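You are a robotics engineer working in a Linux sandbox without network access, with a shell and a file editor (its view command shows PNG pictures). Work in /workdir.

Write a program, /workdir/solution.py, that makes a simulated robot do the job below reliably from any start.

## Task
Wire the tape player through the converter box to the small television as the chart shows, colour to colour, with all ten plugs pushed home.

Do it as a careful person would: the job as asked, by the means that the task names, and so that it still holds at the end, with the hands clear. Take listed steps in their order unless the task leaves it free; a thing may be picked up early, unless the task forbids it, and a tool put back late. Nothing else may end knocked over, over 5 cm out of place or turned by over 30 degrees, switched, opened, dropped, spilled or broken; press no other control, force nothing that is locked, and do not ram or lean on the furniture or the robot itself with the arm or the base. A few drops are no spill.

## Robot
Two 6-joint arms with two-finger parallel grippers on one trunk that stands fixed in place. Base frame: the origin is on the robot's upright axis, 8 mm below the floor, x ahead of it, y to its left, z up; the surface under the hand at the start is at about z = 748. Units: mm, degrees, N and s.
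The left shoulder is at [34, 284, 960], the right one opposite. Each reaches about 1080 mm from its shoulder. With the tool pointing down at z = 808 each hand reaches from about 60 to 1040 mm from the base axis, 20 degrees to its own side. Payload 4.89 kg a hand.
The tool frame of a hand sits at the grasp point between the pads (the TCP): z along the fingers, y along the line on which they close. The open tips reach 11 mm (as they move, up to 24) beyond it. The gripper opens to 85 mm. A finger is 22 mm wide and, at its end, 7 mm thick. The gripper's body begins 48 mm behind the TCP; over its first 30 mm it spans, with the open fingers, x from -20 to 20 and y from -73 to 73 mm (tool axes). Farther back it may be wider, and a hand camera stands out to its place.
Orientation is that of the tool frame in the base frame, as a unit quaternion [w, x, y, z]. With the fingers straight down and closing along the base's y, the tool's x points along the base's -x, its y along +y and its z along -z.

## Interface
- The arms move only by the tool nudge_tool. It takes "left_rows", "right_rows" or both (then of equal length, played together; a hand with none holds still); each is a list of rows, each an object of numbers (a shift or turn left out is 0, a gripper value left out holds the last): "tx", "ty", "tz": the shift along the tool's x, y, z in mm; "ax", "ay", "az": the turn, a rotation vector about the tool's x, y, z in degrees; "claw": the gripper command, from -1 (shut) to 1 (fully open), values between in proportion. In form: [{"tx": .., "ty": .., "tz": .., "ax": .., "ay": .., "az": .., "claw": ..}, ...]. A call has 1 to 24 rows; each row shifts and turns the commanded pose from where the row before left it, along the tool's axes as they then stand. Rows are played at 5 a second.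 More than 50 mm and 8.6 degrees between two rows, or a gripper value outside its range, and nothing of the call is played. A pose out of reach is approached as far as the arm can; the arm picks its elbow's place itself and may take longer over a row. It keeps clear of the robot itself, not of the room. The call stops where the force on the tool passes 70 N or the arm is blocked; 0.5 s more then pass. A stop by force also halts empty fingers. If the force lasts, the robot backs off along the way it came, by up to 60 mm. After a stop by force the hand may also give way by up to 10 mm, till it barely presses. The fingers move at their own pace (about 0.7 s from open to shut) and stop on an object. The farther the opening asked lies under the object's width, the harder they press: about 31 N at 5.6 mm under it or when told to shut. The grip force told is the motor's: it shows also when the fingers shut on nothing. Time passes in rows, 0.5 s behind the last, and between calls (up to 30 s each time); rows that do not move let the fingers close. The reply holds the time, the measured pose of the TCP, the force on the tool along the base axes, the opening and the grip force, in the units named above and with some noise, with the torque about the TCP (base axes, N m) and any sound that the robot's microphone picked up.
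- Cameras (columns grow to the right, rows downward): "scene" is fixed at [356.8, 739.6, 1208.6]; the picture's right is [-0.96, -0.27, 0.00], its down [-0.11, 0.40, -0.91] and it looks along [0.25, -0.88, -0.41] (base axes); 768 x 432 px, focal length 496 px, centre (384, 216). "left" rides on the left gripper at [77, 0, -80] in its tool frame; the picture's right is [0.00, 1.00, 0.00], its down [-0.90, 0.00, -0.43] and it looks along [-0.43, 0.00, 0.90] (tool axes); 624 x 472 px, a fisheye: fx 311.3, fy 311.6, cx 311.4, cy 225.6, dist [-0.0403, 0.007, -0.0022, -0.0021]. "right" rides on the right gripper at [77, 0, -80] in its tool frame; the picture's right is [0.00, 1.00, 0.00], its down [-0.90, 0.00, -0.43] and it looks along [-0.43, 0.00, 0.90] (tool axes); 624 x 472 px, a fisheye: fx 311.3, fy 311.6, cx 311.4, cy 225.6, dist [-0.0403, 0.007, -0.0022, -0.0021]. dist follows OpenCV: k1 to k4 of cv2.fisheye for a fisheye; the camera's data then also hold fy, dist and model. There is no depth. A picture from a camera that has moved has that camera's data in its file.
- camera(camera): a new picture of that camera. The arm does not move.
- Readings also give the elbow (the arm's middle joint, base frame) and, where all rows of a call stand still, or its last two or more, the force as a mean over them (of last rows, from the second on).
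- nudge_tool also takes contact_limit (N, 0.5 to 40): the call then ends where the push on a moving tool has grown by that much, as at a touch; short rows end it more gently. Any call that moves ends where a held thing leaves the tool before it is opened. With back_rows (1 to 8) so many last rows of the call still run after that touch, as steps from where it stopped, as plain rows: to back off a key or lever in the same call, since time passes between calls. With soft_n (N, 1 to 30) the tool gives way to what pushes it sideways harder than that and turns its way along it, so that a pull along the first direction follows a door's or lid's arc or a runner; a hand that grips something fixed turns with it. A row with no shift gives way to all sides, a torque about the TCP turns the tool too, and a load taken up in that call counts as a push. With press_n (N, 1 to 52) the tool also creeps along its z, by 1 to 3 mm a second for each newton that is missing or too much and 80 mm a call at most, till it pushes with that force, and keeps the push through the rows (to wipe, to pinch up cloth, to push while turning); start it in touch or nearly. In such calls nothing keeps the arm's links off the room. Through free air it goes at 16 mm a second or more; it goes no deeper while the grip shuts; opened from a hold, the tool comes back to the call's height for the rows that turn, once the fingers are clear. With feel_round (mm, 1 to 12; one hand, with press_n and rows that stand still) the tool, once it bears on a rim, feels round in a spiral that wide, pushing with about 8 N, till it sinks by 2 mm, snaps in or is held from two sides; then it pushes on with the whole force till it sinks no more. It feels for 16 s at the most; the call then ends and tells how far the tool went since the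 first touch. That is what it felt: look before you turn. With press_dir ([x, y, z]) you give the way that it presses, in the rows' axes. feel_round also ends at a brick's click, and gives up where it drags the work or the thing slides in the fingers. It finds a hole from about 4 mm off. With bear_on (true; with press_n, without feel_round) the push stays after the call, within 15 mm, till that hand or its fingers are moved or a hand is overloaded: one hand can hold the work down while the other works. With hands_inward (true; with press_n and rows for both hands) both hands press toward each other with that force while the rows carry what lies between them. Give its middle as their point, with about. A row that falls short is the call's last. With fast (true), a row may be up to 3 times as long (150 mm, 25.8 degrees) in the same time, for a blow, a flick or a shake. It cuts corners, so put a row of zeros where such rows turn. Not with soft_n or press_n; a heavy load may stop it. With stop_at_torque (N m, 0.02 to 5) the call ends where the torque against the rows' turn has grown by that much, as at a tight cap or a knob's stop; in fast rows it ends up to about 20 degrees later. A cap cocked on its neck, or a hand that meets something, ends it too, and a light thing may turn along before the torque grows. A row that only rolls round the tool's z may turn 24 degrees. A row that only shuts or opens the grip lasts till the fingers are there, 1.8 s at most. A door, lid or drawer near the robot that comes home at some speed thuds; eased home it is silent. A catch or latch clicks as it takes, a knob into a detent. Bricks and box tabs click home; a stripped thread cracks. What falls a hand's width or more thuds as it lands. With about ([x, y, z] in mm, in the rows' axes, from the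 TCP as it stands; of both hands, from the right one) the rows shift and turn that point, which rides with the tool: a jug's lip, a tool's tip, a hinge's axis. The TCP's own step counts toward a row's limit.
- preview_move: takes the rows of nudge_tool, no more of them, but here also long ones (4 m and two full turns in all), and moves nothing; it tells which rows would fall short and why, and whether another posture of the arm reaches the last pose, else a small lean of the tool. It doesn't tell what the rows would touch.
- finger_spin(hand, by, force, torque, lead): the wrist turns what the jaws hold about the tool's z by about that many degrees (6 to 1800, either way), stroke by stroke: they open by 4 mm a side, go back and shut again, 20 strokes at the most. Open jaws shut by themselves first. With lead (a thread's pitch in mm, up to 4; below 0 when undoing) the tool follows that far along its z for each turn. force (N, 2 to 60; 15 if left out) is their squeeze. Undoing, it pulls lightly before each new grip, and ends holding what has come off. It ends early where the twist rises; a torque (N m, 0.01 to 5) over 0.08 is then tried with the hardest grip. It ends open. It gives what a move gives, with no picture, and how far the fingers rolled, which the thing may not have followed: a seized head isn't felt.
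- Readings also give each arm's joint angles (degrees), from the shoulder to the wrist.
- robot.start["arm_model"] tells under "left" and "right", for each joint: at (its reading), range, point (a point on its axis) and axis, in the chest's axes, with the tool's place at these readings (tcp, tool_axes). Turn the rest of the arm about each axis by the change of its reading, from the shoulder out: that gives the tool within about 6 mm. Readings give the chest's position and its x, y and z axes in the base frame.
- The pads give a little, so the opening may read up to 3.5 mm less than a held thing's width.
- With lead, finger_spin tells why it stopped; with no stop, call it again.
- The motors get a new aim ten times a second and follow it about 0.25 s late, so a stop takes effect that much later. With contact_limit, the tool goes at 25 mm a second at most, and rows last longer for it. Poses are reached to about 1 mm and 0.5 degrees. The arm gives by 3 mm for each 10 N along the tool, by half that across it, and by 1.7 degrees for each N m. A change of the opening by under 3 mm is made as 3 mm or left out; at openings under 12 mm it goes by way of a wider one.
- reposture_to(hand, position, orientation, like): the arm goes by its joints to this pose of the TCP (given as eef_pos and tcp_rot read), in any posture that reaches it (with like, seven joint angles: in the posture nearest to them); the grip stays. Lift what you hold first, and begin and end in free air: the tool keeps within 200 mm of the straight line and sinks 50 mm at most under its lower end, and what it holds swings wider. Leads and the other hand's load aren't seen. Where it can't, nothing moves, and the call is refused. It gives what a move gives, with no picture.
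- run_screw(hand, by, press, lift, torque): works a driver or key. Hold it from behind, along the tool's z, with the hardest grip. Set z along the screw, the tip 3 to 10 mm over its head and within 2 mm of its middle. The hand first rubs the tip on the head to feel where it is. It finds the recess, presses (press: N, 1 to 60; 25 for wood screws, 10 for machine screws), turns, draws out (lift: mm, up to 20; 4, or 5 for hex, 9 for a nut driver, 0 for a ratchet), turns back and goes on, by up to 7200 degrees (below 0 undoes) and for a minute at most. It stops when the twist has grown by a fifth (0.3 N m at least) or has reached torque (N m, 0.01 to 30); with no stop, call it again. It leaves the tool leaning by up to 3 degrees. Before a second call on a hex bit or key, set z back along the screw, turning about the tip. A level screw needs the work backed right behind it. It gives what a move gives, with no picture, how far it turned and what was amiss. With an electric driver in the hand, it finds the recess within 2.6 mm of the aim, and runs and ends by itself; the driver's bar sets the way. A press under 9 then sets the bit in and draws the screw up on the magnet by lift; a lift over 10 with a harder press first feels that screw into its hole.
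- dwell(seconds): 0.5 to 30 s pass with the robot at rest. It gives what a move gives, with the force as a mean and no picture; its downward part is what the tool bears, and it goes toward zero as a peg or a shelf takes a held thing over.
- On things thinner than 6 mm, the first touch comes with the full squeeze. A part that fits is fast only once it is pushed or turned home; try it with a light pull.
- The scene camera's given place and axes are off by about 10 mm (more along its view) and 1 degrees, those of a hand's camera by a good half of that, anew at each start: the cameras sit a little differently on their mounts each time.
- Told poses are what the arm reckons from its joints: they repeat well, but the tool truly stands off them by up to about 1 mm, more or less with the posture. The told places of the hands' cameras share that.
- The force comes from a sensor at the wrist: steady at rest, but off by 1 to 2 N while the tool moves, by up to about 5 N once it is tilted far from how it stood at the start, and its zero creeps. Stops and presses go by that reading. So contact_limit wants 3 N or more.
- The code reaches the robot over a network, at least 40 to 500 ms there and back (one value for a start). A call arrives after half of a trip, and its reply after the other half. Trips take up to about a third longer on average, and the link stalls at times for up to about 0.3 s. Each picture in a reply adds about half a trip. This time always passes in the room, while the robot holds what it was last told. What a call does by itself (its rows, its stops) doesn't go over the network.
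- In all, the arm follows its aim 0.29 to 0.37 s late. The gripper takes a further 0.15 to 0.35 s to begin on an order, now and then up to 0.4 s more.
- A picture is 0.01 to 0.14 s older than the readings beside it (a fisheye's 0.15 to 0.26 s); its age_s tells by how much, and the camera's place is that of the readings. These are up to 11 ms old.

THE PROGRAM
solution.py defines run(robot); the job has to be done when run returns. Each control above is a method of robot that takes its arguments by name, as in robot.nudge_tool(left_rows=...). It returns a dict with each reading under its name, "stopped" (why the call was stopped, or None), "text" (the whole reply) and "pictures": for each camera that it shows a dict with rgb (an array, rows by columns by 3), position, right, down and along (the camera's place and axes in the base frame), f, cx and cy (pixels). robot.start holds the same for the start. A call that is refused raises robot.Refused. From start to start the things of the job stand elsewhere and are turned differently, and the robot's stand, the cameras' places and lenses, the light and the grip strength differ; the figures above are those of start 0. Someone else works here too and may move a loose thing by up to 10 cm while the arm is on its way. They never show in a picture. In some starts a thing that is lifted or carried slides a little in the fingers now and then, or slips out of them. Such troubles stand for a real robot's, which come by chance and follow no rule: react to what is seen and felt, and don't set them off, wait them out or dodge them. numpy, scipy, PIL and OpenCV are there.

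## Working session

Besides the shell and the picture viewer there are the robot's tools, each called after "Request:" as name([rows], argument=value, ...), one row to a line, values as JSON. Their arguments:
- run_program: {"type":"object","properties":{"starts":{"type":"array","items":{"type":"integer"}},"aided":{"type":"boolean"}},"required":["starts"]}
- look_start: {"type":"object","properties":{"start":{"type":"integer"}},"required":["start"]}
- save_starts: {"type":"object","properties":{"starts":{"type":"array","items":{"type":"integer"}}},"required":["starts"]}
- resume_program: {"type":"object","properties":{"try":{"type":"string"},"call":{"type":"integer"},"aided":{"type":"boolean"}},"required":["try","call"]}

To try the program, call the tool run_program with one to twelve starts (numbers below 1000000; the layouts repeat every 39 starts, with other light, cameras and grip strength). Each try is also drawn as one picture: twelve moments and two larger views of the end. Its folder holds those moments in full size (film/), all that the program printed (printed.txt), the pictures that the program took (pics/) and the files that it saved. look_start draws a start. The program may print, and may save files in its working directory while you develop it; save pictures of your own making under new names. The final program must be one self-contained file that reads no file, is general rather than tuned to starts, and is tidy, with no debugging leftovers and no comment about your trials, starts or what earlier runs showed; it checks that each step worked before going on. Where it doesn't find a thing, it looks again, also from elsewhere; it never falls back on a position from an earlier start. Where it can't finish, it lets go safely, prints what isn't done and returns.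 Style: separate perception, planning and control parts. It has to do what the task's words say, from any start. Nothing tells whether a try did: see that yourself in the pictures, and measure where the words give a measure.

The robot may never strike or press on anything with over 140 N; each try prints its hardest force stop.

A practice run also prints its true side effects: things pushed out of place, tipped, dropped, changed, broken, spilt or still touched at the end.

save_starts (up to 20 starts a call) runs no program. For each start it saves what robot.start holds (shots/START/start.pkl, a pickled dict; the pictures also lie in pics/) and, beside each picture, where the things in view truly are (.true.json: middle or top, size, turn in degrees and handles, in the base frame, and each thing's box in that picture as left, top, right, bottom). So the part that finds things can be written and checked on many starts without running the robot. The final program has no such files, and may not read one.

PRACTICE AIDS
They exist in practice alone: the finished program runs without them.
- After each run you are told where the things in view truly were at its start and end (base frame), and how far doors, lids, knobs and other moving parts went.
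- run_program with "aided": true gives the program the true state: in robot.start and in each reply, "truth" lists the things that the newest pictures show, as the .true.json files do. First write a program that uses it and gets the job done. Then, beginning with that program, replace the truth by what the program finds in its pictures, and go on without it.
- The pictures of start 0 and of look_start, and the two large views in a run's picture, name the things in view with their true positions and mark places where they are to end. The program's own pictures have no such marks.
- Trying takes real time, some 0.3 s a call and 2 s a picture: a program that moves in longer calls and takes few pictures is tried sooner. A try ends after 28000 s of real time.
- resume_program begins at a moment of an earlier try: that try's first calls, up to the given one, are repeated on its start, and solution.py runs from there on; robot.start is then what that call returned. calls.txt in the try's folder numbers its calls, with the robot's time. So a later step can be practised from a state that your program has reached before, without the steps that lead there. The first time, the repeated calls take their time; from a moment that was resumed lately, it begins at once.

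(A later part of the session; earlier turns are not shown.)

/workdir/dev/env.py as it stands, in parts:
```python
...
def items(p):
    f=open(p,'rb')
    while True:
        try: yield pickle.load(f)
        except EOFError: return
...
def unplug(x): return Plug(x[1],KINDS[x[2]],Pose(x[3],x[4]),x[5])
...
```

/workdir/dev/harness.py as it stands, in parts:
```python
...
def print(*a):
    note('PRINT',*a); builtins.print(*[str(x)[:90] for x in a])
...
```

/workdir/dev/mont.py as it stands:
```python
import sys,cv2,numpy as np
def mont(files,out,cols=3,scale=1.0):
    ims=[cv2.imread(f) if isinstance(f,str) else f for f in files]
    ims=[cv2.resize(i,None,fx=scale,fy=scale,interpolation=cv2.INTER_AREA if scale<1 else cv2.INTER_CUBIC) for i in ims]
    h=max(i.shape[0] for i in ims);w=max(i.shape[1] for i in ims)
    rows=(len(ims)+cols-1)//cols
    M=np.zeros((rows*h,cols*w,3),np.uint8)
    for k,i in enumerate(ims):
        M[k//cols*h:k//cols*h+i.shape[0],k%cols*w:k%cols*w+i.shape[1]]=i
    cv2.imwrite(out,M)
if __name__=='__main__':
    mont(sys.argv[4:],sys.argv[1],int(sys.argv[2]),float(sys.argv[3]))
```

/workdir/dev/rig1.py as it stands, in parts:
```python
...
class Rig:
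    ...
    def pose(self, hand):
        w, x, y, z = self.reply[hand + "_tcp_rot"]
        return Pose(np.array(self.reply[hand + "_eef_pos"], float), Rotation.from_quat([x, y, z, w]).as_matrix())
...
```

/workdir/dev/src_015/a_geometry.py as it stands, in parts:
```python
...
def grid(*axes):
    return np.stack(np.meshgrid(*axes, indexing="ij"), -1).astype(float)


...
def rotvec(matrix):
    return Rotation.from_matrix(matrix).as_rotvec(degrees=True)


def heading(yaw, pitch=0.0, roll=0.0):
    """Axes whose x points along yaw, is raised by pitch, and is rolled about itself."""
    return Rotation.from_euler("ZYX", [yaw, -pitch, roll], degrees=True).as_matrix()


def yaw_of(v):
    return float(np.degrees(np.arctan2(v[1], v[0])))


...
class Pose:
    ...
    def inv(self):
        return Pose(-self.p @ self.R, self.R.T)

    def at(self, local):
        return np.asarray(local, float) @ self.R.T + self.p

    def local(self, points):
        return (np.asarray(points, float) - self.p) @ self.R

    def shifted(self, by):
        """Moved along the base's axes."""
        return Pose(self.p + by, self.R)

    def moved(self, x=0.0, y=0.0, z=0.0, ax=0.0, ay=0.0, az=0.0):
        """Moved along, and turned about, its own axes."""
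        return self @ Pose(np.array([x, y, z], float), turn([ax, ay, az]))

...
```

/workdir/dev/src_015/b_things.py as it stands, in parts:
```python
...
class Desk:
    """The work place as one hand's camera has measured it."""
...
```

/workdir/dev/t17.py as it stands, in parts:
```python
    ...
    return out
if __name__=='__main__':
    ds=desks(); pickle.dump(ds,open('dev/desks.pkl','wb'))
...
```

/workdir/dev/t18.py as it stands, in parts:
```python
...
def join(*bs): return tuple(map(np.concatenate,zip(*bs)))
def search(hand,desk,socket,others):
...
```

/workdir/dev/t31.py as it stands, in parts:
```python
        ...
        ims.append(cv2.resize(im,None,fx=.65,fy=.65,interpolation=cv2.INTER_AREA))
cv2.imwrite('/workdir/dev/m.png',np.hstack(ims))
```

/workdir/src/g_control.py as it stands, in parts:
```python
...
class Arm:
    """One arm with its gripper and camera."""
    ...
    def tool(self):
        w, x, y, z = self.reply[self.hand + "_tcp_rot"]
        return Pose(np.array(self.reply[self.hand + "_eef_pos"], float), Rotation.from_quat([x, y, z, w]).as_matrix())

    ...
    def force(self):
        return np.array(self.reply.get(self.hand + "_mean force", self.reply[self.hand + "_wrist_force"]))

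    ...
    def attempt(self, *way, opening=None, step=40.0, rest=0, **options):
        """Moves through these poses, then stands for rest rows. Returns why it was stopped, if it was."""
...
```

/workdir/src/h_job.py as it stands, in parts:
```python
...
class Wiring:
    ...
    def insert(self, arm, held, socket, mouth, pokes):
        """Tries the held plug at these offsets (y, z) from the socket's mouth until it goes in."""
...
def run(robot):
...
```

```bash
cd /workdir && for r in runs/01[23456]_*; do grep -h -E "\] push |\] confirm|=====|PULL" $r/log.txt | tr -s ' ' | awk -v r=${r:6} '/=====/{name=$4" "$8; prev=0} /push behind/{print r,"      ",lastc,"-> BEHIND",$5,$6; next} /PULL/{print r,"      PULL"} /\] push /{ if($6!="home"||prev){ $1="";$2="";$3=""; print r,name,$0; prev=1}} /confirm/{lastc=$4" "$8" "$12" "$13" "$14" "$15}'; done | tr -s ' ' | sed 's/_start/_/; s/TRUE.*pitch/p/' | cut -c1-100
```

```text
13_14 red player 0 0 yielding 17.8 p 0 nose [-0.1 0.3 -1.4]
13_14 red player [-2.8 1. 0.6] phono -> BEHIND home 13.5
13_14 white player 0 0 yielding 17.1 p -0 nose [-0.1 -0.2 -1.8]
13_14 white player [-4.8 1.1 1.3] phono -> BEHIND home 12.0
13_23 grey television 0 0 yielding 18.6 p 1 nose [ 0.5 -0.3 -0.2]
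13_23 grey television [-7. -1.8 1.2] usb -> BEHIND yielding 18.3
13_23 grey television [-5.6 -5.7 -0.8] usb -> BEHIND missed 20.9
13_23 white converter 0 0 firm 14.4 p 2 nose [-2.9 -0.2 -1. ]
13_23 white converter [-3.2 0.7 1.6] phono -> BEHIND home 3.9
13_24 red player 0 0 yielding 17.4 p -1 nose [-1. 0. -0.7]
13_24 red player [-1.4 0.5 0.4] phono -> BEHIND home 11.5
13_24 yellow player 0 0 yielding 17.4 p -1 nose [-1.3 0.3 -2.3]
13_24 yellow player [-4.1 0.6 0.2] phono -> BEHIND home 10.3
13_24 white player 0 0 yielding 17.0 p -1 nose [-0.3 0. -2. ]
13_24 white player [-3.6 0.4 1.5] phono -> BEHIND home 12.9
13_29 red player 0 0 yielding 17.7 p 0 nose [-0.3 -0.5 -2. ]
13_29 red player [-3.8 0.3 -0.6] phono -> BEHIND home 14.5
13_37 red player 0 0 yielding 17.8 p 0 nose [-1.7 0.2 0.1]
13_37 red player [-3.8 0.9 0.3] phono -> BEHIND yielding 18.0
13_37 red player [-3.6 -0.3 -0.6] phono -> BEHIND home 12.8
13_38 black converter 0 0 rim 2.8 p 1 nose [-0.1 -0.4 1.2]
13_38 black converter 0 1.5 rim -2.8 p 1 nose [ 3.5 -0.4 1. ]
13_38 black converter 0 -1.5 home 8.9 p 0 nose [-0.6 -0.6 0.4]
13_9 grey television 0 0 rim 0.2 p -0 nose [ 0.4 -0.7 -0.2]
13_9 grey television 0 1.5 home 8.2 p -0 nose [ 0.4 -0.3 0.2]
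14_1 red player 0 0 yielding 17.9 p -0 nose [-1.2 -0.1 -1.1]
14_1 red player [-1.9 0.8 -0.2] phono -> BEHIND home 12.2
14_1 white player 0 0 yielding 17.1 p 0 nose [ 0.1 0.6 -0.1]
14_1 white player [-4.3 0.8 0.9] phono -> BEHIND home 12.6
14_11 black television 0 0 firm 10.3 p -5 nose [-6.9 0.6 0.4]
14_11 PULL
14_12 black converter 0 0 firm 11.3 p 2 nose [-5.8 -0.9 1.1]
14_12 black converter [-4.5 0.4 1.3] hdmi -> BEHIND home 9.0
14_12 white converter 0 0 rim -1.2 p -2 nose [ 1.4 0.8 -3. ]
14_12 white converter 0 1.5 home 13.1 p 0 nose [ 0.3 0. -0.1]
15_18 yellow converter 0 0 rim -0.4 p -7 nose [ 1.1 0.3 -3.7]
15_18 yellow converter 0 1.5 home 14.3 p -1 nose [-0.5 0.5 -0. ]
15_27 red converter 0 0 rim 0.5 p -2 nose [ 1. 1. -1.1]
15_27 red converter 0 1.5 home 11.4 p -1 nose [ 1.6 0.5 -0.3]
15_34 grey converter 0 0 firm 3.6 p -5 nose [-3.5 2.6 4.7]
15_34 white converter 0 0 rim -0.8 p 2 nose [ 1.7 0.2 -1.7]
15_34 white converter 0 1.5 home 14.0 p 2 nose [ 0.1 -0. -2.4]
15_35 red player 0 0 yielding 16.7 p 0 nose [-1.5 -0.1 -1.5]
15_35 red player [-3.8 1.4 -0.9] phono -> BEHIND home 8.7
15_42 grey television 0 0 rim 1.4 p -1 nose [-0.1 -0.3 0.2]
15_42 grey television 0 1.5 home 7.4 p -1 nose [ 1.4 -0.2 0.6]
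15_56 white converter 0 0 firm 16.6 p 4 nose [-4.5 -0. -2.1]
15_56 white converter [-2.2 0.6 -0.7] phono -> BEHIND firm 13.2
15_56 white converter [-2.5 0.6 0.4] phono -> BEHIND firm 13.3
15_56 white converter [-2.3 0.5 -0.2] phono -> BEHIND firm 13.5
15_56 PULL
15_56 white player 0 0 yielding 17.0 p -1 nose [ 1.3 0.8 -2.5]
15_56 white player [-3.2 0.4 1.2] phono -> BEHIND yielding 19.0
15_56 white player [-3.6 0.3 0.7] phono -> BEHIND yielding 19.9
15_56 white player [-3.6 0.3 0.2] phono -> BEHIND yielding 16.8
15_56 PULL
15_65 red player 0 0 yielding 17.3 p 0 nose [-1.5 -0.8 -0.9]
15_65 red player [-3.7 1.2 -0.1] phono -> BEHIND home 10.5
15_65 yellow player 0 0 yielding 17.5 p -0 nose [ 0.9 -0.7 -1.7]
15_65 yellow player [-4.4 1.4 1.3] phono -> BEHIND home 9.4
15_76 red player 0 0 yielding 17.1 p 0 nose [-1.2 0.2 -0.7]
15_76 red player [-3.4 0.6 0.2] phono -> BEHIND home 10.8
15_76 white player 0 0 yielding 16.5 p -2 nose [ 0.9 -0.5 -0.8]
15_76 white player [-2. 0.7 0.8] phono -> BEHIND home 10.0
16_101 red player 0 0 yielding 17.0 p 1 nose [-0.1 -0.9 -0. ]
16_101 red player [-2.9 0.9 -0.9] phono -> BEHIND home 13.5
16_112 grey converter 0 0 firm 9.9 p -8 nose [-4.3 0.5 -0.1]
16_112 grey converter [-4.3 0.3 3. ] -> BEHIND home 10.7
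16_34 grey television 0 0 rim 3.2 p -1 nose [-0.1 -0.2 -0.8]
16_34 grey television 0 1.5 firm 3.4 p -4 nose [ 2.8 0. -2.4]
16_34 grey television [-4.8 -0.9 -1.4] usb -> BEHIND firm 9.3
16_34 grey television [-5.1 -2.8 -1.4] usb -> BEHIND firm 9.5
16_34 grey television [-5.4 3.4 -1.8] usb -> BEHIND yielding 13.9
16_34 PULL
16_42 black converter 0 0 rim 0.5 p 1 nose [2.5 0.3 1.2]
16_42 black converter 0 1.5 rim -2.6 p 1 nose [2.5 0.9 1.1]
16_42 black converter 0 -1.5 home 9.2 p 1 nose [-0.2 -0.1 1.3]
16_89 black television 0 0 rim 3.0 p -2 nose [ 0.1 0.7 -1.3]
16_89 black television 0 1.5 rim 0.5 p -5 nose [ 2.7 0.7 -2.9]
16_89 black television 0 -1.5 rim -2.7 p -5 nose [ 2.7 0.9 -2.3]
16_89 black television 0 0 rim 7.2 p -4 nose [-4.2 0.6 -1.7]
16_89 black television 0 1.5 rim 0.1 p -8 nose [ 2.8 0.3 -3.1]
16_89 black television 0 -1.5 rim -2.4 p -8 nose [ 2.4 0.4 -3.1]
16_89 black television 1.4 0.7 rim -0.0 p -7 nose [ 0.7 0.5 -2.8]
16_89 black television -1.4 0.7 rim -0.1 p -7 nose [ 0.2 0.1 -3. ]
16_89 black television 1.4 -0.7 rim 0.1 p -7 nose [ 0.7 -0.2 -3.3]
16_89 black television -1.4 -0.7 rim -0.0 p -7 nose [ 0.2 0.5 -2.4]
16_89 black television 0 3 rim 2.4 p -10 nose [ 0.3 0.1 -4.4]
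16_89 black television 0 -3 rim -2.0 p -10 nose [ 2.8 0.2 -4.5]
16_95 red converter 0 0 rim 0.8 p -1 nose [-1.8 -1. 1.4]
16_95 red converter 0 1.5 rim 0.1 p -1 nose [-1.1 -1.4 1. ]
16_95 red converter 0 -1.5 home 14.2 p -1 nose [-1.2 -1.1 1.7]
16_95 black television 0 0 rim 2.1 p 0 nose [-2. 0. 1.9]
16_95 black television 0 1.5 rim 0.1 p 0 nose [ 0.1 -0. 1.6]
16_95 black television 0 -1.5 home 9.0 p -1 nose [-0.7 -0.9 1.1]
16_95 grey television 0 0 rim 1.2 p 1 nose [-1.1 0.1 0.9]
16_95 grey television 0 1.5 rim 0.1 p 1 nose [-1.2 -0.4 0.9]
16_95 grey television 0 -1.5 home 8.7 p 0 nose [-0.8 -0.5 0.6]
```

```bash
cd /workdir && cat > dev/t35.py <<'EOF'
import re,glob,sys,numpy as np,pickle
def pushes(run):
    cur=[];out=[];name=None;held=None
    for l in open(run+'/log.txt'):
        if '=====' in l: w=l.split('=====')[1].split(); name=w[0]+' '+w[4]
        if '] held' in l: held=l
        m=re.search(r'cmd ([\d.]+) \[(.*?)\] \[(.*?)\]',l)
        if m: cur.append([float(m[1]),*map(float,m[2].split()),*map(float,m[3].split())])
        if '] push' in l:
            out.append(dict(run=run[6:].replace('_start','_'),name=name,line=l,held=held,a=np.array(cur),behind='behind' in l)); cur=[]
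    return out
def tr(l):
    m=re.search(r'pitch (\S+) nose \[(.*?)\]',l); return (float(m[1]),*map(float,m[2].split())) if m else (np.nan,)*4
if __name__=='__main__':
    import matplotlib; matplotlib.use('Agg'); import matplotlib.pyplot as plt
    P=[p for r in sorted(glob.glob('runs/01[3456]_*')) for p in pushes(r)]
    fig,ax=plt.subplots(3,4,figsize=(18,11))
    for k,n in enumerate(['black converter','black television','grey television','grey converter']):
        for p in P:
            if p['name']==n and 'push 0 0' in p['line']:
                a=p['a']; ok='home' in p['line']; kw=dict(color='gray',alpha=.4,lw=.8) if ok else dict(lw=2,label=p['run'])
                ax[0,k].plot(a[:,1],-a[:,4],**kw); ax[1,k].plot(a[:,1],a[:,6],**kw); ax[2,k].plot(a[:,1],a[:,3],**kw)
        ax[0,k].set_title(n); ax[0,k].legend(); ax[1,k].set_title('Fz'); ax[2,k].set_title('z')
        for a in ax[:,k]: a.set_xlim(-3,13); a.grid()
    plt.tight_layout(); plt.savefig('dev/m.png',dpi=80)
EOF
python dev/t35.py 2>&1 | tail -1; python - <<'EOF'
import sys; sys.path.insert(0,'/workdir/dev')
from t35 import *
np.set_printoptions(suppress=True,linewidth=200)
for p in [p for p in pushes('runs/016_start89') if p['name']=='black television'][:3]:
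    print(p['a'].T[1:],tr(p['held']),tr(p['line']))
EOF
```

```text
ModuleNotFoundError: No module named 'matplotlib'
[[ -2.9   0.    1.8   2.6   2.8   3. ]
 [ -0.2  -0.2  -0.2  -0.2  -0.2  -0.2]
 [  0.4   0.1  -0.1   0.4   0.5   0.8]
 [  0.2  -0.4  -2.3  -5.8 -12.5 -18.6]
 [ -0.4  -0.2  -0.1  -0.6  -1.2  -0.7]
 [ -0.2  -0.8   0.1   1.1   2.5   1.6]] (-0.0, 0.4, 0.3, 1.0) (-2.0, 0.1, 0.7, -1.3)
[[ -2.6  -1.    0.1   0.3   0.5]
 [  0.3   0.3  -0.1  -0.1  -0.1]
 [  0.1   0.    0.4   0.5   0.7]
 [ -0.   -2.6  -5.3 -12.9 -17.3]
 [  0.5   0.2  -0.2  -0.6  -1.1]
 [  0.2   0.4   0.9   2.3   1.1]] (-0.0, 0.4, 0.3, 1.0) (-5.0, 2.7, 0.7, -2.9)
[[ -3.   -2.9  -2.8  -2.7]
 [ -0.3  -0.3  -0.2   0. ]
 [ -0.3  -0.2   0.    0. ]
 [ -3.8  -9.1 -12.9 -17.1]
 [  0.3  -0.1  -0.5  -0.7]
 [ -0.2   0.9   1.7   2.5]] (-0.0, 0.4, 0.3, 1.0) (-5.0, 2.7, 0.9, -2.3)
```

View /workdir/dev/m.png

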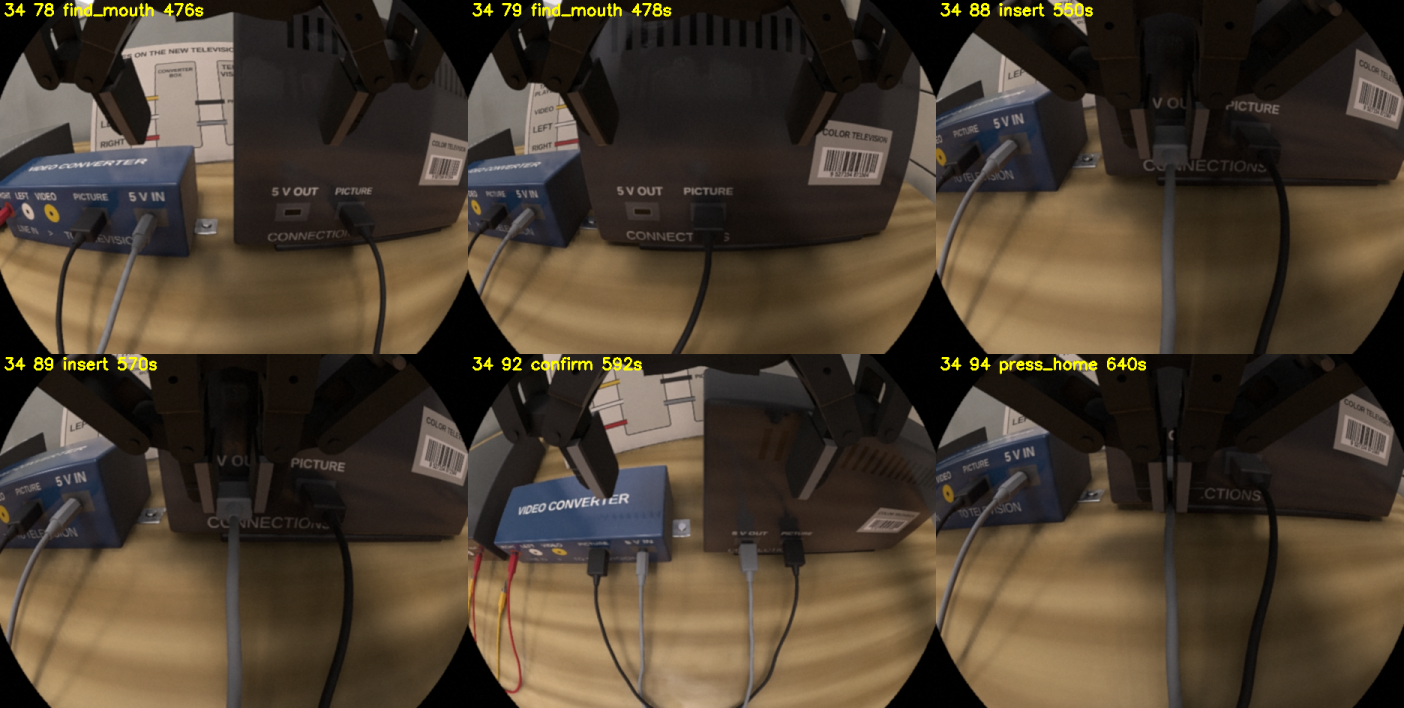

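```bash
cd /workdir && cat > dev/t36.py <<'EOF'
import sys,cv2; sys.path.insert(0,'/workdir/dev')
from t35 import *
P=[p for r in sorted(glob.glob(sys.argv[1])) for p in pushes(r)]
cols=[]
C=[(0,0,255),(255,0,0),(0,150,0),(200,0,200),(0,140,255),(150,150,0),(0,0,0)]*3
for n in ['black converter','black television','grey television','grey converter']:
    rows=[]
    for j,lo,hi,sg,title in((4,-2,40,-1,n),(6,-5,5,1,'Fz'),(3,-2.5,2.5,1,'z')):
        im=np.full((330 if j==4 else 220,400,3),255,np.uint8); H=im.shape[0]
        f=lambda x,y:np.c_[(np.asarray(x)+3)/16*400,(hi-np.asarray(y))/(hi-lo)*H].astype(np.int32)
        for x in (0,3,6,9): cv2.polylines(im,[f([x,x],[lo,hi])],0,(220,200,200))
        for y in ((0,10,20,30) if j==4 else (0,)): cv2.polylines(im,[f([-3,13],[y,y])],0,(220,200,200))
        k=0
        for ok in(1,0):
            for p in P:
                if p['name']==n and 'push 0 0' in p['line'] and ok==('home' in p['line']):
                    a=p['a']; cv2.polylines(im,[f(a[:,1],sg*a[:,j])],0,(170,170,170) if ok else C[k],2-ok,cv2.LINE_AA)
                    if not ok:
                        if j==4: cv2.putText(im,p['run'],(5,40+16*k),0,.5,C[k],1)
                        k+=1
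        cv2.putText(im,title,(5,18),0,.6,(0,0,0),1); im[-1]=0; im[:,-1]=0; rows.append(im)
    cols.append(np.vstack(rows))
cv2.imwrite('/workdir/dev/m.png',np.hstack(cols))
EOF
python dev/t36.py 'runs/01[3456]_*'
```

```text
(no output)
```

View /workdir/dev/m.png

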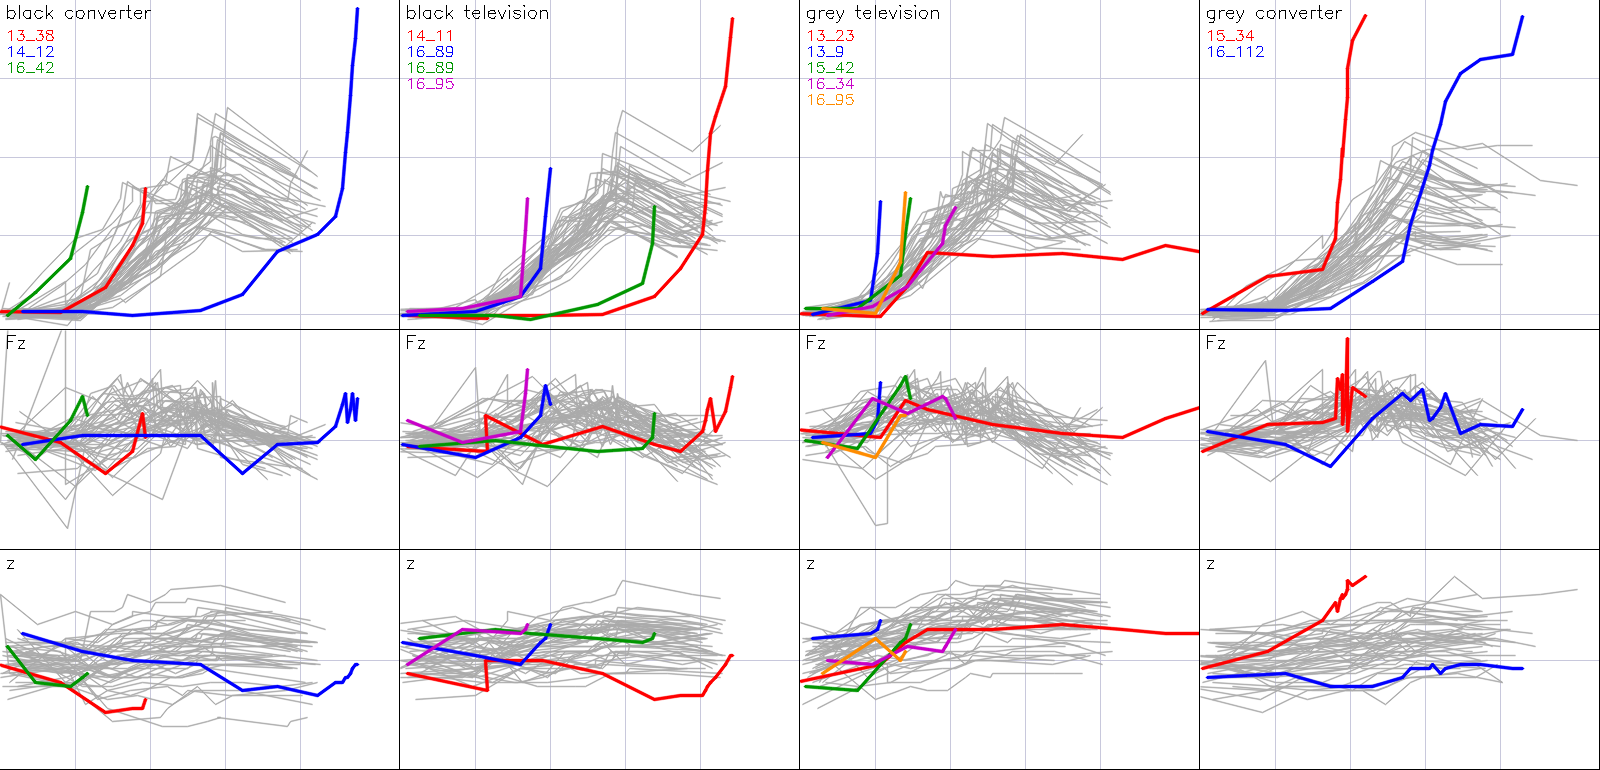

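```bash
cd /workdir && cat > dev/t37.py <<'EOF'
import sys; sys.path.insert(0,'/workdir/dev')
from t35 import *
P=[p for r in sorted(glob.glob('runs/01[23456]_*')) for p in pushes(r) if not p['behind'] and len(p['a'])]
def give(a,dF):
    d,f=a[:,1],np.maximum.accumulate(-a[:,4]); out=[]
    for i in range(1,len(a)):
        if -a[i,4]>13: out.append((round(d[i]-np.interp(-a[i,4]-dF,f[:i+1],d[:i+1]),2),-a[i,4],d[i]))
    return out
for dF in (8,10):
    ok=sorted((min(give(p['a'][:-1],dF),default=(9,)),p['run'],p['name']) for p in P if 'home' in p['line'])
    print(dF,len(ok),'home:',*[(tuple(map(float,o[0])),o[1],o[2]) for o in ok[:8]],sep='\n   ')
for p in P:
    if 'home' not in p['line'] and not(p['run']=='16_89' and 'push 0 0' not in p['line']) and 'yielding' not in p['line']:
        print(p['run'],p['name'],' '.join(p['line'].split()[3:7]),[[float(x) for x in g[:2]] for g in give(p['a'],8)])
import collections
on=collections.defaultdict(list)
for p in P:
    if 'home' in p['line']: a=p['a']; on[p['name']].append(a[np.argmax(-a[:,4]>4),1])
print({k:np.percentile(v,[5,50,95]).round(1).tolist() for k,v in on.items()})
EOF
python dev/t37.py
```

```text
8
   459
   home:
   ((0.14, 22.8, 3.2), '13_38', 'black converter')
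   ((0.27, 25.2, 3.0), '16_42', 'black converter')
   ((0.6, 26.3, 6.1), '14_13', 'black converter')
   ((0.68, 21.4, 4.7), '16_95', 'grey converter')
   ((0.71, 24.4, 9.9), '15_76', 'red converter')
   ((0.78, 15.6, 2.6), '13_29', 'grey television')
   ((0.81, 20.9, 9.1), '13_23', 'yellow converter')
   ((0.85, 23.1, 9.3), '13_9', 'red converter')
10
   459
   home:
   ((0.18, 26.5, 3.3), '13_38', 'black converter')
   ((0.44, 25.2, 3.0), '16_42', 'black converter')
   ((0.89, 24.4, 9.9), '15_76', 'red converter')
   ((1.04, 23.1, 9.3), '13_9', 'red converter')
   ((1.11, 15.6, 2.6), '13_29', 'grey television')
   ((1.2, 20.9, 9.1), '13_23', 'yellow converter')
   ((1.21, 24.3, 4.5), '15_65', 'grey television')
   ((1.24, 20.4, 8.9), '13_24', 'yellow converter')
13_23 white converter 0 0 firm 14.4 [[8.25, 13.9], [8.5, 17.0], [1.88, 18.3], [1.21, 23.4], [1.17, 25.1], [1.18, 27.3], [1.16, 30.0], [2.17, 30.8], [3.15, 31.8], [5.1, 31.4], [6.08, 31.6], [7.45, 31.0], [7.18, 35.5], [7.23, 36.8]]
13_38 black converter 0 0 rim 2.8 [[0.66, 16.0]]
13_38 black converter 0 1.5 rim -2.8 [[-0.1, 15.7]]
13_9 grey television 0 0 rim 0.2 [[0.17, 14.3]]
14_11 black television 0 0 firm 10.3 [[0.98, 13.9], [0.19, 18.3], [0.18, 23.0], [0.32, 25.2], [0.64, 29.0], [0.39, 35.2], [0.28, 37.7]]
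14_12 black converter 0 0 firm 11.3 [[2.6, 16.0], [0.38, 20.6], [0.27, 23.2], [0.22, 27.8], [0.19, 31.6], [0.22, 35.1], [0.22, 38.9]]
14_12 white converter 0 0 rim -1.2 [[0.15, 15.0]]
15_18 yellow converter 0 0 rim -0.4 [[0.23, 15.0]]
15_27 red converter 0 0 rim 0.5 [[0.09, 14.6]]
15_34 grey converter 0 0 firm 3.6 [[0.54, 14.2], [0.27, 17.1], [0.22, 21.1], [0.25, 20.1], [0.21, 24.8], [0.24, 27.6], [0.21, 28.7], [0.14, 31.3], [0.23, 34.8], [0.7, 38.0]]
15_34 white converter 0 0 rim -0.8 [[0.2, 14.9]]
15_42 grey television 0 0 rim 1.4 [[0.33, 14.7]]
15_56 white converter 0 0 firm 16.6 [[9.31, 16.1], [0.86, 18.8], [0.63, 20.6], [0.49, 24.2], [0.51, 26.6], [0.46, 31.2], [1.84, 32.9], [2.13, 34.2], [3.71, 34.5], [5.18, 33.6], [6.27, 35.2], [6.59, 37.1]]
16_112 grey converter 0 0 firm 9.9 [[0.71, 16.1], [0.83, 18.9], [0.75, 20.8], [0.7, 24.1], [0.59, 27.1], [0.93, 30.7], [1.58, 32.4], [2.83, 33.1], [2.63, 37.9]]
16_34 grey television 0 0 rim 3.2 [[1.38, 13.6]]
16_34 grey television 0 1.5 firm 3.4 [[2.11, 17.3], [1.86, 18.8], [1.03, 22.6], [0.86, 27.0], [0.52, 30.5], [0.51, 34.6], [0.53, 36.5]]
16_42 black converter 0 0 rim 0.5 [[0.6, 16.3]]
16_42 black converter 0 1.5 rim -2.6 [[0.23, 16.2]]
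16_89 black television 0 0 rim 3.0 [[0.26, 18.6]]
16_89 black television 0 0 rim 7.2 [[0.36, 13.7]]
16_95 red converter 0 0 rim 0.8 [[0.2, 16.1]]
16_95 red converter 0 1.5 rim 0.1 [[0.18, 13.5]]
16_95 black television 0 0 rim 2.1 [[0.19, 14.8]]
16_95 black television 0 1.5 rim 0.1 [[0.25, 16.7]]
16_95 grey television 0 0 rim 1.2 [[0.18, 15.5]]
16_95 grey television 0 1.5 rim 0.1 [[0.15, 14.7]]
{'red player': [0.7, 4.0, 8.5], 'red converter': [0.3, 3.9, 8.4], 'black television': [1.4, 2.8, 3.4], 'black converter': [0.1, 2.5, 3.3], 'grey converter': [0.8, 2.8, 3.8], 'grey television': [0.6, 1.4, 2.7], 'yellow converter': [1.0, 3.6, 8.4], 'yellow player': [2.7, 3.6, 8.1], 'white converter': [0.5, 3.6, 8.3], 'white player': [0.5, 3.6, 8.3]}
```

```bash
cd /workdir && grep -n -B8 "push 0 0 rim 3.0" runs/016_start89/log.txt | tr -s ' ' | cut -c1-100; head -c 600 runs/016_start89/calls.txt; echo; T=$(grep "push 0 0 rim 3.0" runs/016_start89/log.txt | sed 's/^\[\([0-9]*\)s.*/\1/'); grep -E " ($((T-3))|$((T-2))|$((T-1))|$T)\.[0-9] " runs/016_start89/calls.txt | cut -c1-160; ls dev; cat build.py
```

```text
66-[251s v53] braced [ 0.4 -0.68 -0.62] [ -1.66 1.54 -17.01] [ 1.96 -0.55 33.91]
67-[256s v53] cmd 2.5 [-2.9 -0.2 0.4] [ 0.2 -0.4 -0.2] 
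68-[257s v53] cmd 2.5 [ 0. -0.2 0.1] [-0.4 -0.2 -0.8] 
69-[258s v53] cmd 2.5 [ 1.8 -0.2 -0.1] [-2.3 -0.1 0.1] 
70-[259s v53] cmd 2.5 [ 2.6 -0.2 0.4] [-5.8 -0.6 1.1] 
71-[260s v53] cmd 2.5 [ 2.8 -0.2 0.5] [-12.5 -1.2 2.5] 
72-[261s v53] cmd 1.4 [ 3. -0.2 0.8] [-18.6 -0.7 1.6] 
73-[262s v53] eased [ 3. -0.1 0.8] [-2.2 -1. 0.3]
74:[262s v54] push 0 0 rim 3.0 TRUE [ 0.1 0.3 -0.4] pitch -2 nose [ 0.1 0.7 -1.3]
1 2.5 s nudge_tool
2 4.8 s nudge_tool
3 8.7 s nudge_tool
4 8.8 s camera
5 11.2 s nudge_tool
6 11.3 s camera
7 13.5 s nudge_tool
8 13.6 s camera
9 15.9 s nudge_tool
10 16.0 s camera
11 18.0 s nudge_tool
12 18.1 s camera
13 20.3 s nudge_tool
14 20.4 s camera
15 22.3 s nudge_tool
16 22.4 s camera
17 24.8 s nudge_tool
18 24.9 s camera
19 30.3 s nudge_tool
20 30.3 s camera
21 33.8 s nudge_tool
22 37.5 s nudge_tool
23 37.6 s camera
24 40.0 s nudge_tool
25 40.0 s camera
26 42.2 s nudge_tool
27 42.3 s camera
28 44.7 s nudge_tool
29 44.8 s camera
30 46.8 s nudge_tool
31 46.8 s camera
32 49.0 s nudge_to
184 259.2 s nudge_tool
185 260.1 s nudge_tool
186 261.0 s nudge_tool
187 261.9 s nudge_tool
188 262.0 s camera
c1.py
c2.py
c3.py
c4.py
cal4.pkl
cal5.pkl
data.py
desks.pkl
ed.py
env.py
grips.py
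harness.py
known.py
lg
lib0.py
load.py
m.png
m1.png
m1.py
m2.png
mont.py
o1.txt
o2.txt
phys.py
push.py
rig1.py
show.py
src_007
src_009
src_014
src_015
t1.py
t10.py
t11.py
t12.py
t13.py
t14.py
t15.py
t16.py
t17.py
t18.py
t19.py
t2.py
t20.py
t21.py
t22.py
t23.py
t24.py
t25.py
t26.py
t27.py
t28.py
t29.py
t3.py
t30.py
t31.py
t32.py
t33.py
t34.py
t35.py
t36.py
t37.py
t4.py
t5.py
t6.py
t7.py
t8.py
t9.py
tr.py
trio.py
v.py
vc.py
vv.py
x_brace.py
x_jam.py
import glob,sys
s=''.join(open(f).read() for f in sorted(glob.glob('/workdir/src/*.py')))
if sys.argv[1:]==['final']: s=''.join(l for l in s.splitlines(True) if not l.rstrip().endswith('#D'))
else: s+=open('/workdir/dev/harness.py').read()+''.join(open(f).read() for f in sys.argv[1:])
compile(s,'solution.py','exec'); open('/workdir/solution.py','w').write(s); print(len(s.splitlines()),'lines')
```

```bash
cd /workdir && cat dev/x_jam.py; cat dev/harness.py
```

```text
def run(robot):
    arm=Arm(robot,'left',Desk()); arm.attempt(rest=3)
    inward=heading(yaw_of(-arm.tool.R[:,0]))[:,0]
    note(push(arm,arm.tool.shifted(9*inward),inward,PHONO))


import builtins, pickle, time, sys as _sys
np.set_printoptions(precision=2,suppress=True,linewidth=250,legacy='1.25')
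DEV=dict(n=0,truth=[],t=0,t0=time.time(),calls=0)
def note(*a):
    with open('log.txt','a') as f: builtins.print(f"[{DEV['t']:.0f}s v{DEV['n']}]",*a,file=f)
def print(*a):
    note('PRINT',*a); builtins.print(*[str(x)[:90] for x in a])
def _pk(x):
    if isinstance(x,Pose): return ('Pose',x.p,x.R)
    if isinstance(x,Plug): return ('Plug',x.colour,x.kind.name,x.pose.p,x.pose.R,x.score)
    if isinstance(x,Grasp): return ('Grasp',{k:_pk(v) for k,v in x.__dict__.items()})
    return x
def dev_save(tag,**k):
    with open('data.pkl','ab') as f: pickle.dump(dict(tag=tag,n=DEV['n'],**{a:_pk(b) for a,b in k.items()}),f)
def dev_moved(arm):
    DEV['t']=arm.reply['time_s']
    if arm.reply['stopped']: note('  STOP',arm.reply['stopped'][:130],arm.force)
    if arm.reply.get('heard'): note('  HEARD',arm.reply['heard'])
    e=np.linalg.norm(arm.aim.p-arm.tool.p)
    if e>14: note('  SHORT',arm.hand,arm.aim.p-arm.tool.p,[k for k in arm.reply if k not in arm.robot.start])
def _true():
    out=[]
    for t in DEV['truth'] or []:
        if 'plug' in t['name'] and 'size' in t:
            k={(12,52):PHONO,(12,48):BARREL,(21,47):HDMI,(17,47):USB}[round(t['size'][0]),round(t['size'][2])]
            out.append(Plug(t['name'].split()[0],k,Pose(np.array(t['centre'],float),heading(t['yaw']+90,t['tilt']-90)).moved((k.tail-k.nose)/2)))
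    return out
def dev_plug(p):
    s=f"{p.kind.name} {p.pose.p.round().astype(int)} y{p.pose.yaw:.0f} p{p.pose.pitch:.0f} s{p.score:.2f}"
    t=min(_true(),key=lambda t:np.linalg.norm(t.pose.p-p.pose.p),default=None)
    if t is None: return s
    if np.linalg.norm(t.pose.p-p.pose.p)>20: return s+' FALSE'
    return s+(f" WRONG {t.colour}{t.kind.name}" if (t.colour,t.kind)!=(p.colour,p.kind) else '')+f" err{t.pose.local(p.pose.p).round(1)} {wrap(p.pose.yaw-t.pose.yaw):.0f} {p.pose.pitch-t.pose.pitch:.0f}"
def dev_grasp(g):
    return g and f"open {g.opening} snags {g.snags} cost {g.cost:.0f} tilt {np.degrees(np.arccos(min(1,-g.tool.R[2,2]))):.0f} entry {g.entry}"
def dev_held(arm,held):
    P=arm.tool@held.pose
    t=min(_true(),key=lambda t:np.linalg.norm(t.pose.p-P.p),default=None)
    if t is None: return ''
    return f"TRUE {P.local(t.pose.p).round(1)} pitch {t.pose.pitch-P.pitch:.0f} nose {(P.local(t.pose.at([t.kind.nose,0,0]))-[t.kind.nose,0,0]).round(1)}"
class _Spy:
    def __init__(s,r): s.r=r
    def __getattr__(s,k): return getattr(s.r,k)
    def camera(s,**k):
        rep=s.r.camera(**k); DEV['truth']=rep.get('truth'); return rep
_look=Arm.look
def _dev_look(arm):
    v=_look(arm); f=_sys._getframe(1)
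    while f.f_code.co_name in('look_from','tints_from','<listcomp>'): f=f.f_back
    with open('views.pkl','ab') as o: pickle.dump(dict(tag=f.f_code.co_name,hand=arm.hand,png=cv2.imencode('.png',v.rgb)[1],told=(v.told.p,v.told.R),pose=(v.pose.p,v.pose.R),tool=(v.tool.p,v.tool.R),opening=v.opening,truth=DEV['truth'],t=DEV['t'],faces={k.name:(p.p,p.R) for k,p in arm.desk.faces.items()},white=arm.desk.white,filled=[SOCKETS.index(s) for s in arm.desk.filled]),o)
    DEV['n']+=1
    return v
Arm.look=_dev_look
def dev_start(w):
    for a in w.arms.values(): a.robot=_Spy(a.robot)
def dev_end(w):
    note('END real',round(time.time()-DEV['t0']))
```

```bash
cd /workdir && python - <<'EOF'
exec(open('/workdir/dev/env.py').read())
for run,n in (('016_start89',53),('016_start34',88),('014_start11',None),('014_start12',None)):
    for x in items(f'runs/{run}/data.pkl'):
        if x['tag']=='held' and (x['n']==n or n is None and x['seen'][2]=='hdmi'): p=unplug(x['seen']); print(run,x['n'],p.pose.p,rotvec(p.pose.R))
EOF
cat > dev/x_wig.py <<'EOF'
SEQ=[dict(ax=3),dict(ax=-3),dict(az=3),dict(az=-3),dict(y=1.5),dict(y=-1.5),dict(ay=-4),dict(ay=4),dict(z=-1.5),dict(z=1.5)]
def run(robot):
    arm=Arm(robot,'right',Desk()); t0=arm.tool
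    ax=heading(yaw_of(-arm.tool.R[:,0])); tip=Pose(arm.tool.at([2,0,21])+23*ax[:,0],ax)
    def show(s): builtins.print(s,(( arm.tool.at(t0.local(tip.p))-tip.p)@ax).round(1),(arm.force@ax).round(1),arm.reply.get('heard',''))
    show('start')
    for s in SEQ:
        arm.attempt(tip.moved(**s)@tip.inv()@t0); show(s)
        if (arm.tool.at(t0.local(tip.p))-tip.p)@ax[:,0]>1.0: break
    for i in range(6):
        arm.attempt(arm.aim.shifted(1.4*ax[:,0])); show('on')
        if arm.snaps: break
EOF
python build.py dev/x_wig.py; grep -E " (568|569|570)\.[0-9] " runs/016_start34/calls.txt
```

```text
016_start89 53 [-1.15 -0.12 26.55] [  -0.61 -150.52    0.56]
016_start34 88 [-0.56 -0.02 25.59] [   0.25 -151.15   -0.21]
014_start11 54 [-6.03 -0.03 30.38] [   0.1  -153.9    -0.38]
014_start11 71 [-1.88  0.04 23.32] [  -0.1  -166.11    0.59]
014_start11 83 [-1.24  0.08 26.21] [  -0.17 -151.31    0.07]
014_start12 52 [-0.93  0.14 24.9 ] [   0.1  -150.25   -0.07]
014_start12 64 [ 1.54  0.23 20.89] [   0.   -166.5    -0.43]
1765 lines
358 568.6 s nudge_tool
359 569.7 s nudge_tool
360 570.0 s camera
```

Request:
resume_program(try="016_start89", call=186, aided=true)

```text
start 89: the program ran to its end; ended at 268 s after 8 calls; force stops 0; side effects: tv screen is still touched; tv black lead b is still touched; picture: runs/017_start89/film.png
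truly, at the start (base frame, mm): white audio lead middle [611.0, 281.0, 745.0]; white audio plug middle [730.0, 349.0, 747.0], turned -84.0 degrees; white audio plug middle [734.0, 240.0, 747.0], turned -83.0 degrees; yellow video lead middle [609.0, 194.0, 744.0]; yellow video plug middle [743.0, 195.0, 747.0], turned -113.0 degrees; yellow video plug middle [699.0, 94.0, 747.0], turned -114.0 degrees; red audio lead middle [628.0, 48.0, 744.0]; red audio plug middle [760.0, 25.0, 747.0], turned -124.0 degrees; red audio plug middle [699.0, -66.0, 747.0], turned -124.0 degrees; black picture lead middle [605.0, -167.0, 744.0]; black picture plug middle [731.0, -129.0, 747.0], turned -98.0 degrees; black picture plug middle [716.0, -238.0, 747.0], turned -98.0 degrees; grey power lead middle [632.0, -280.0, 744.0]; grey power plug middle [773.0, -288.0, 747.0], turned -128.0 degrees; grey power plug middle [705.0, -375.0, 747.0], turned -128.0 degrees; small television middle [889.0, -350.0, 840.0], turned -94.0 degrees
truly, at the end (base frame, mm): white audio lead middle [611.0, 281.0, 745.0]; white audio plug middle [730.0, 349.0, 747.0], turned -84.0 degrees; white audio plug middle [734.0, 240.0, 747.0], turned -83.0 degrees; yellow video lead middle [609.0, 194.0, 744.0]; yellow video plug middle [743.0, 195.0, 747.0], turned -113.0 degrees; yellow video plug middle [699.0, 94.0, 747.0], turned -114.0 degrees; red audio lead middle [726.0, 114.0, 764.0]; red audio plug middle [859.0, 148.0, 783.0], turned -88.0 degrees; red audio plug middle [831.0, 49.0, 783.0], turned -94.0 degrees; black picture lead middle [658.0, -233.0, 755.0]; black picture plug middle [733.0, -131.0, 747.0], turned -81.0 degrees; black picture plug middle [807.0, -295.0, 784.0],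 turned -93.0 degrees; grey power lead middle [620.0, -302.0, 744.0]; grey power plug middle [748.0, -330.0, 747.0], turned -137.0 degrees; grey power plug middle [705.0, -375.0, 747.0], turned -123.0 degrees; small television middle [889.0, -350.0, 840.0], turned -94.0 degrees
start [0. 0. 0.] [-18.1  -0.8   0.8] 
{'ax': 3} [ 0.3  0.3 -0.1] [-16.2   0.8  -0.3] 
{'ax': -3} [ 2.5  0.4 -0.4] [-11.2  -0.2  -2. ] 
on [ 2.5  0.4 -0.4] [-14.3   0.1  -1.8] 
on [ 2.6  0.5 -0.5] [-19.4  -1.1   0.4] 
on [ 2.7  0.5 -0.4] [-22.9   0.8   1.4] 
on [ 3.2  0.4 -0.2] [-25.3  -0.7   2.4] 
on [ 3.6  0.4 -0.2] [-29.3  -0.8   2.6] 
on [ 6.9  0.2 -0.7] [-22.6   0.5  -0.3] snap
```

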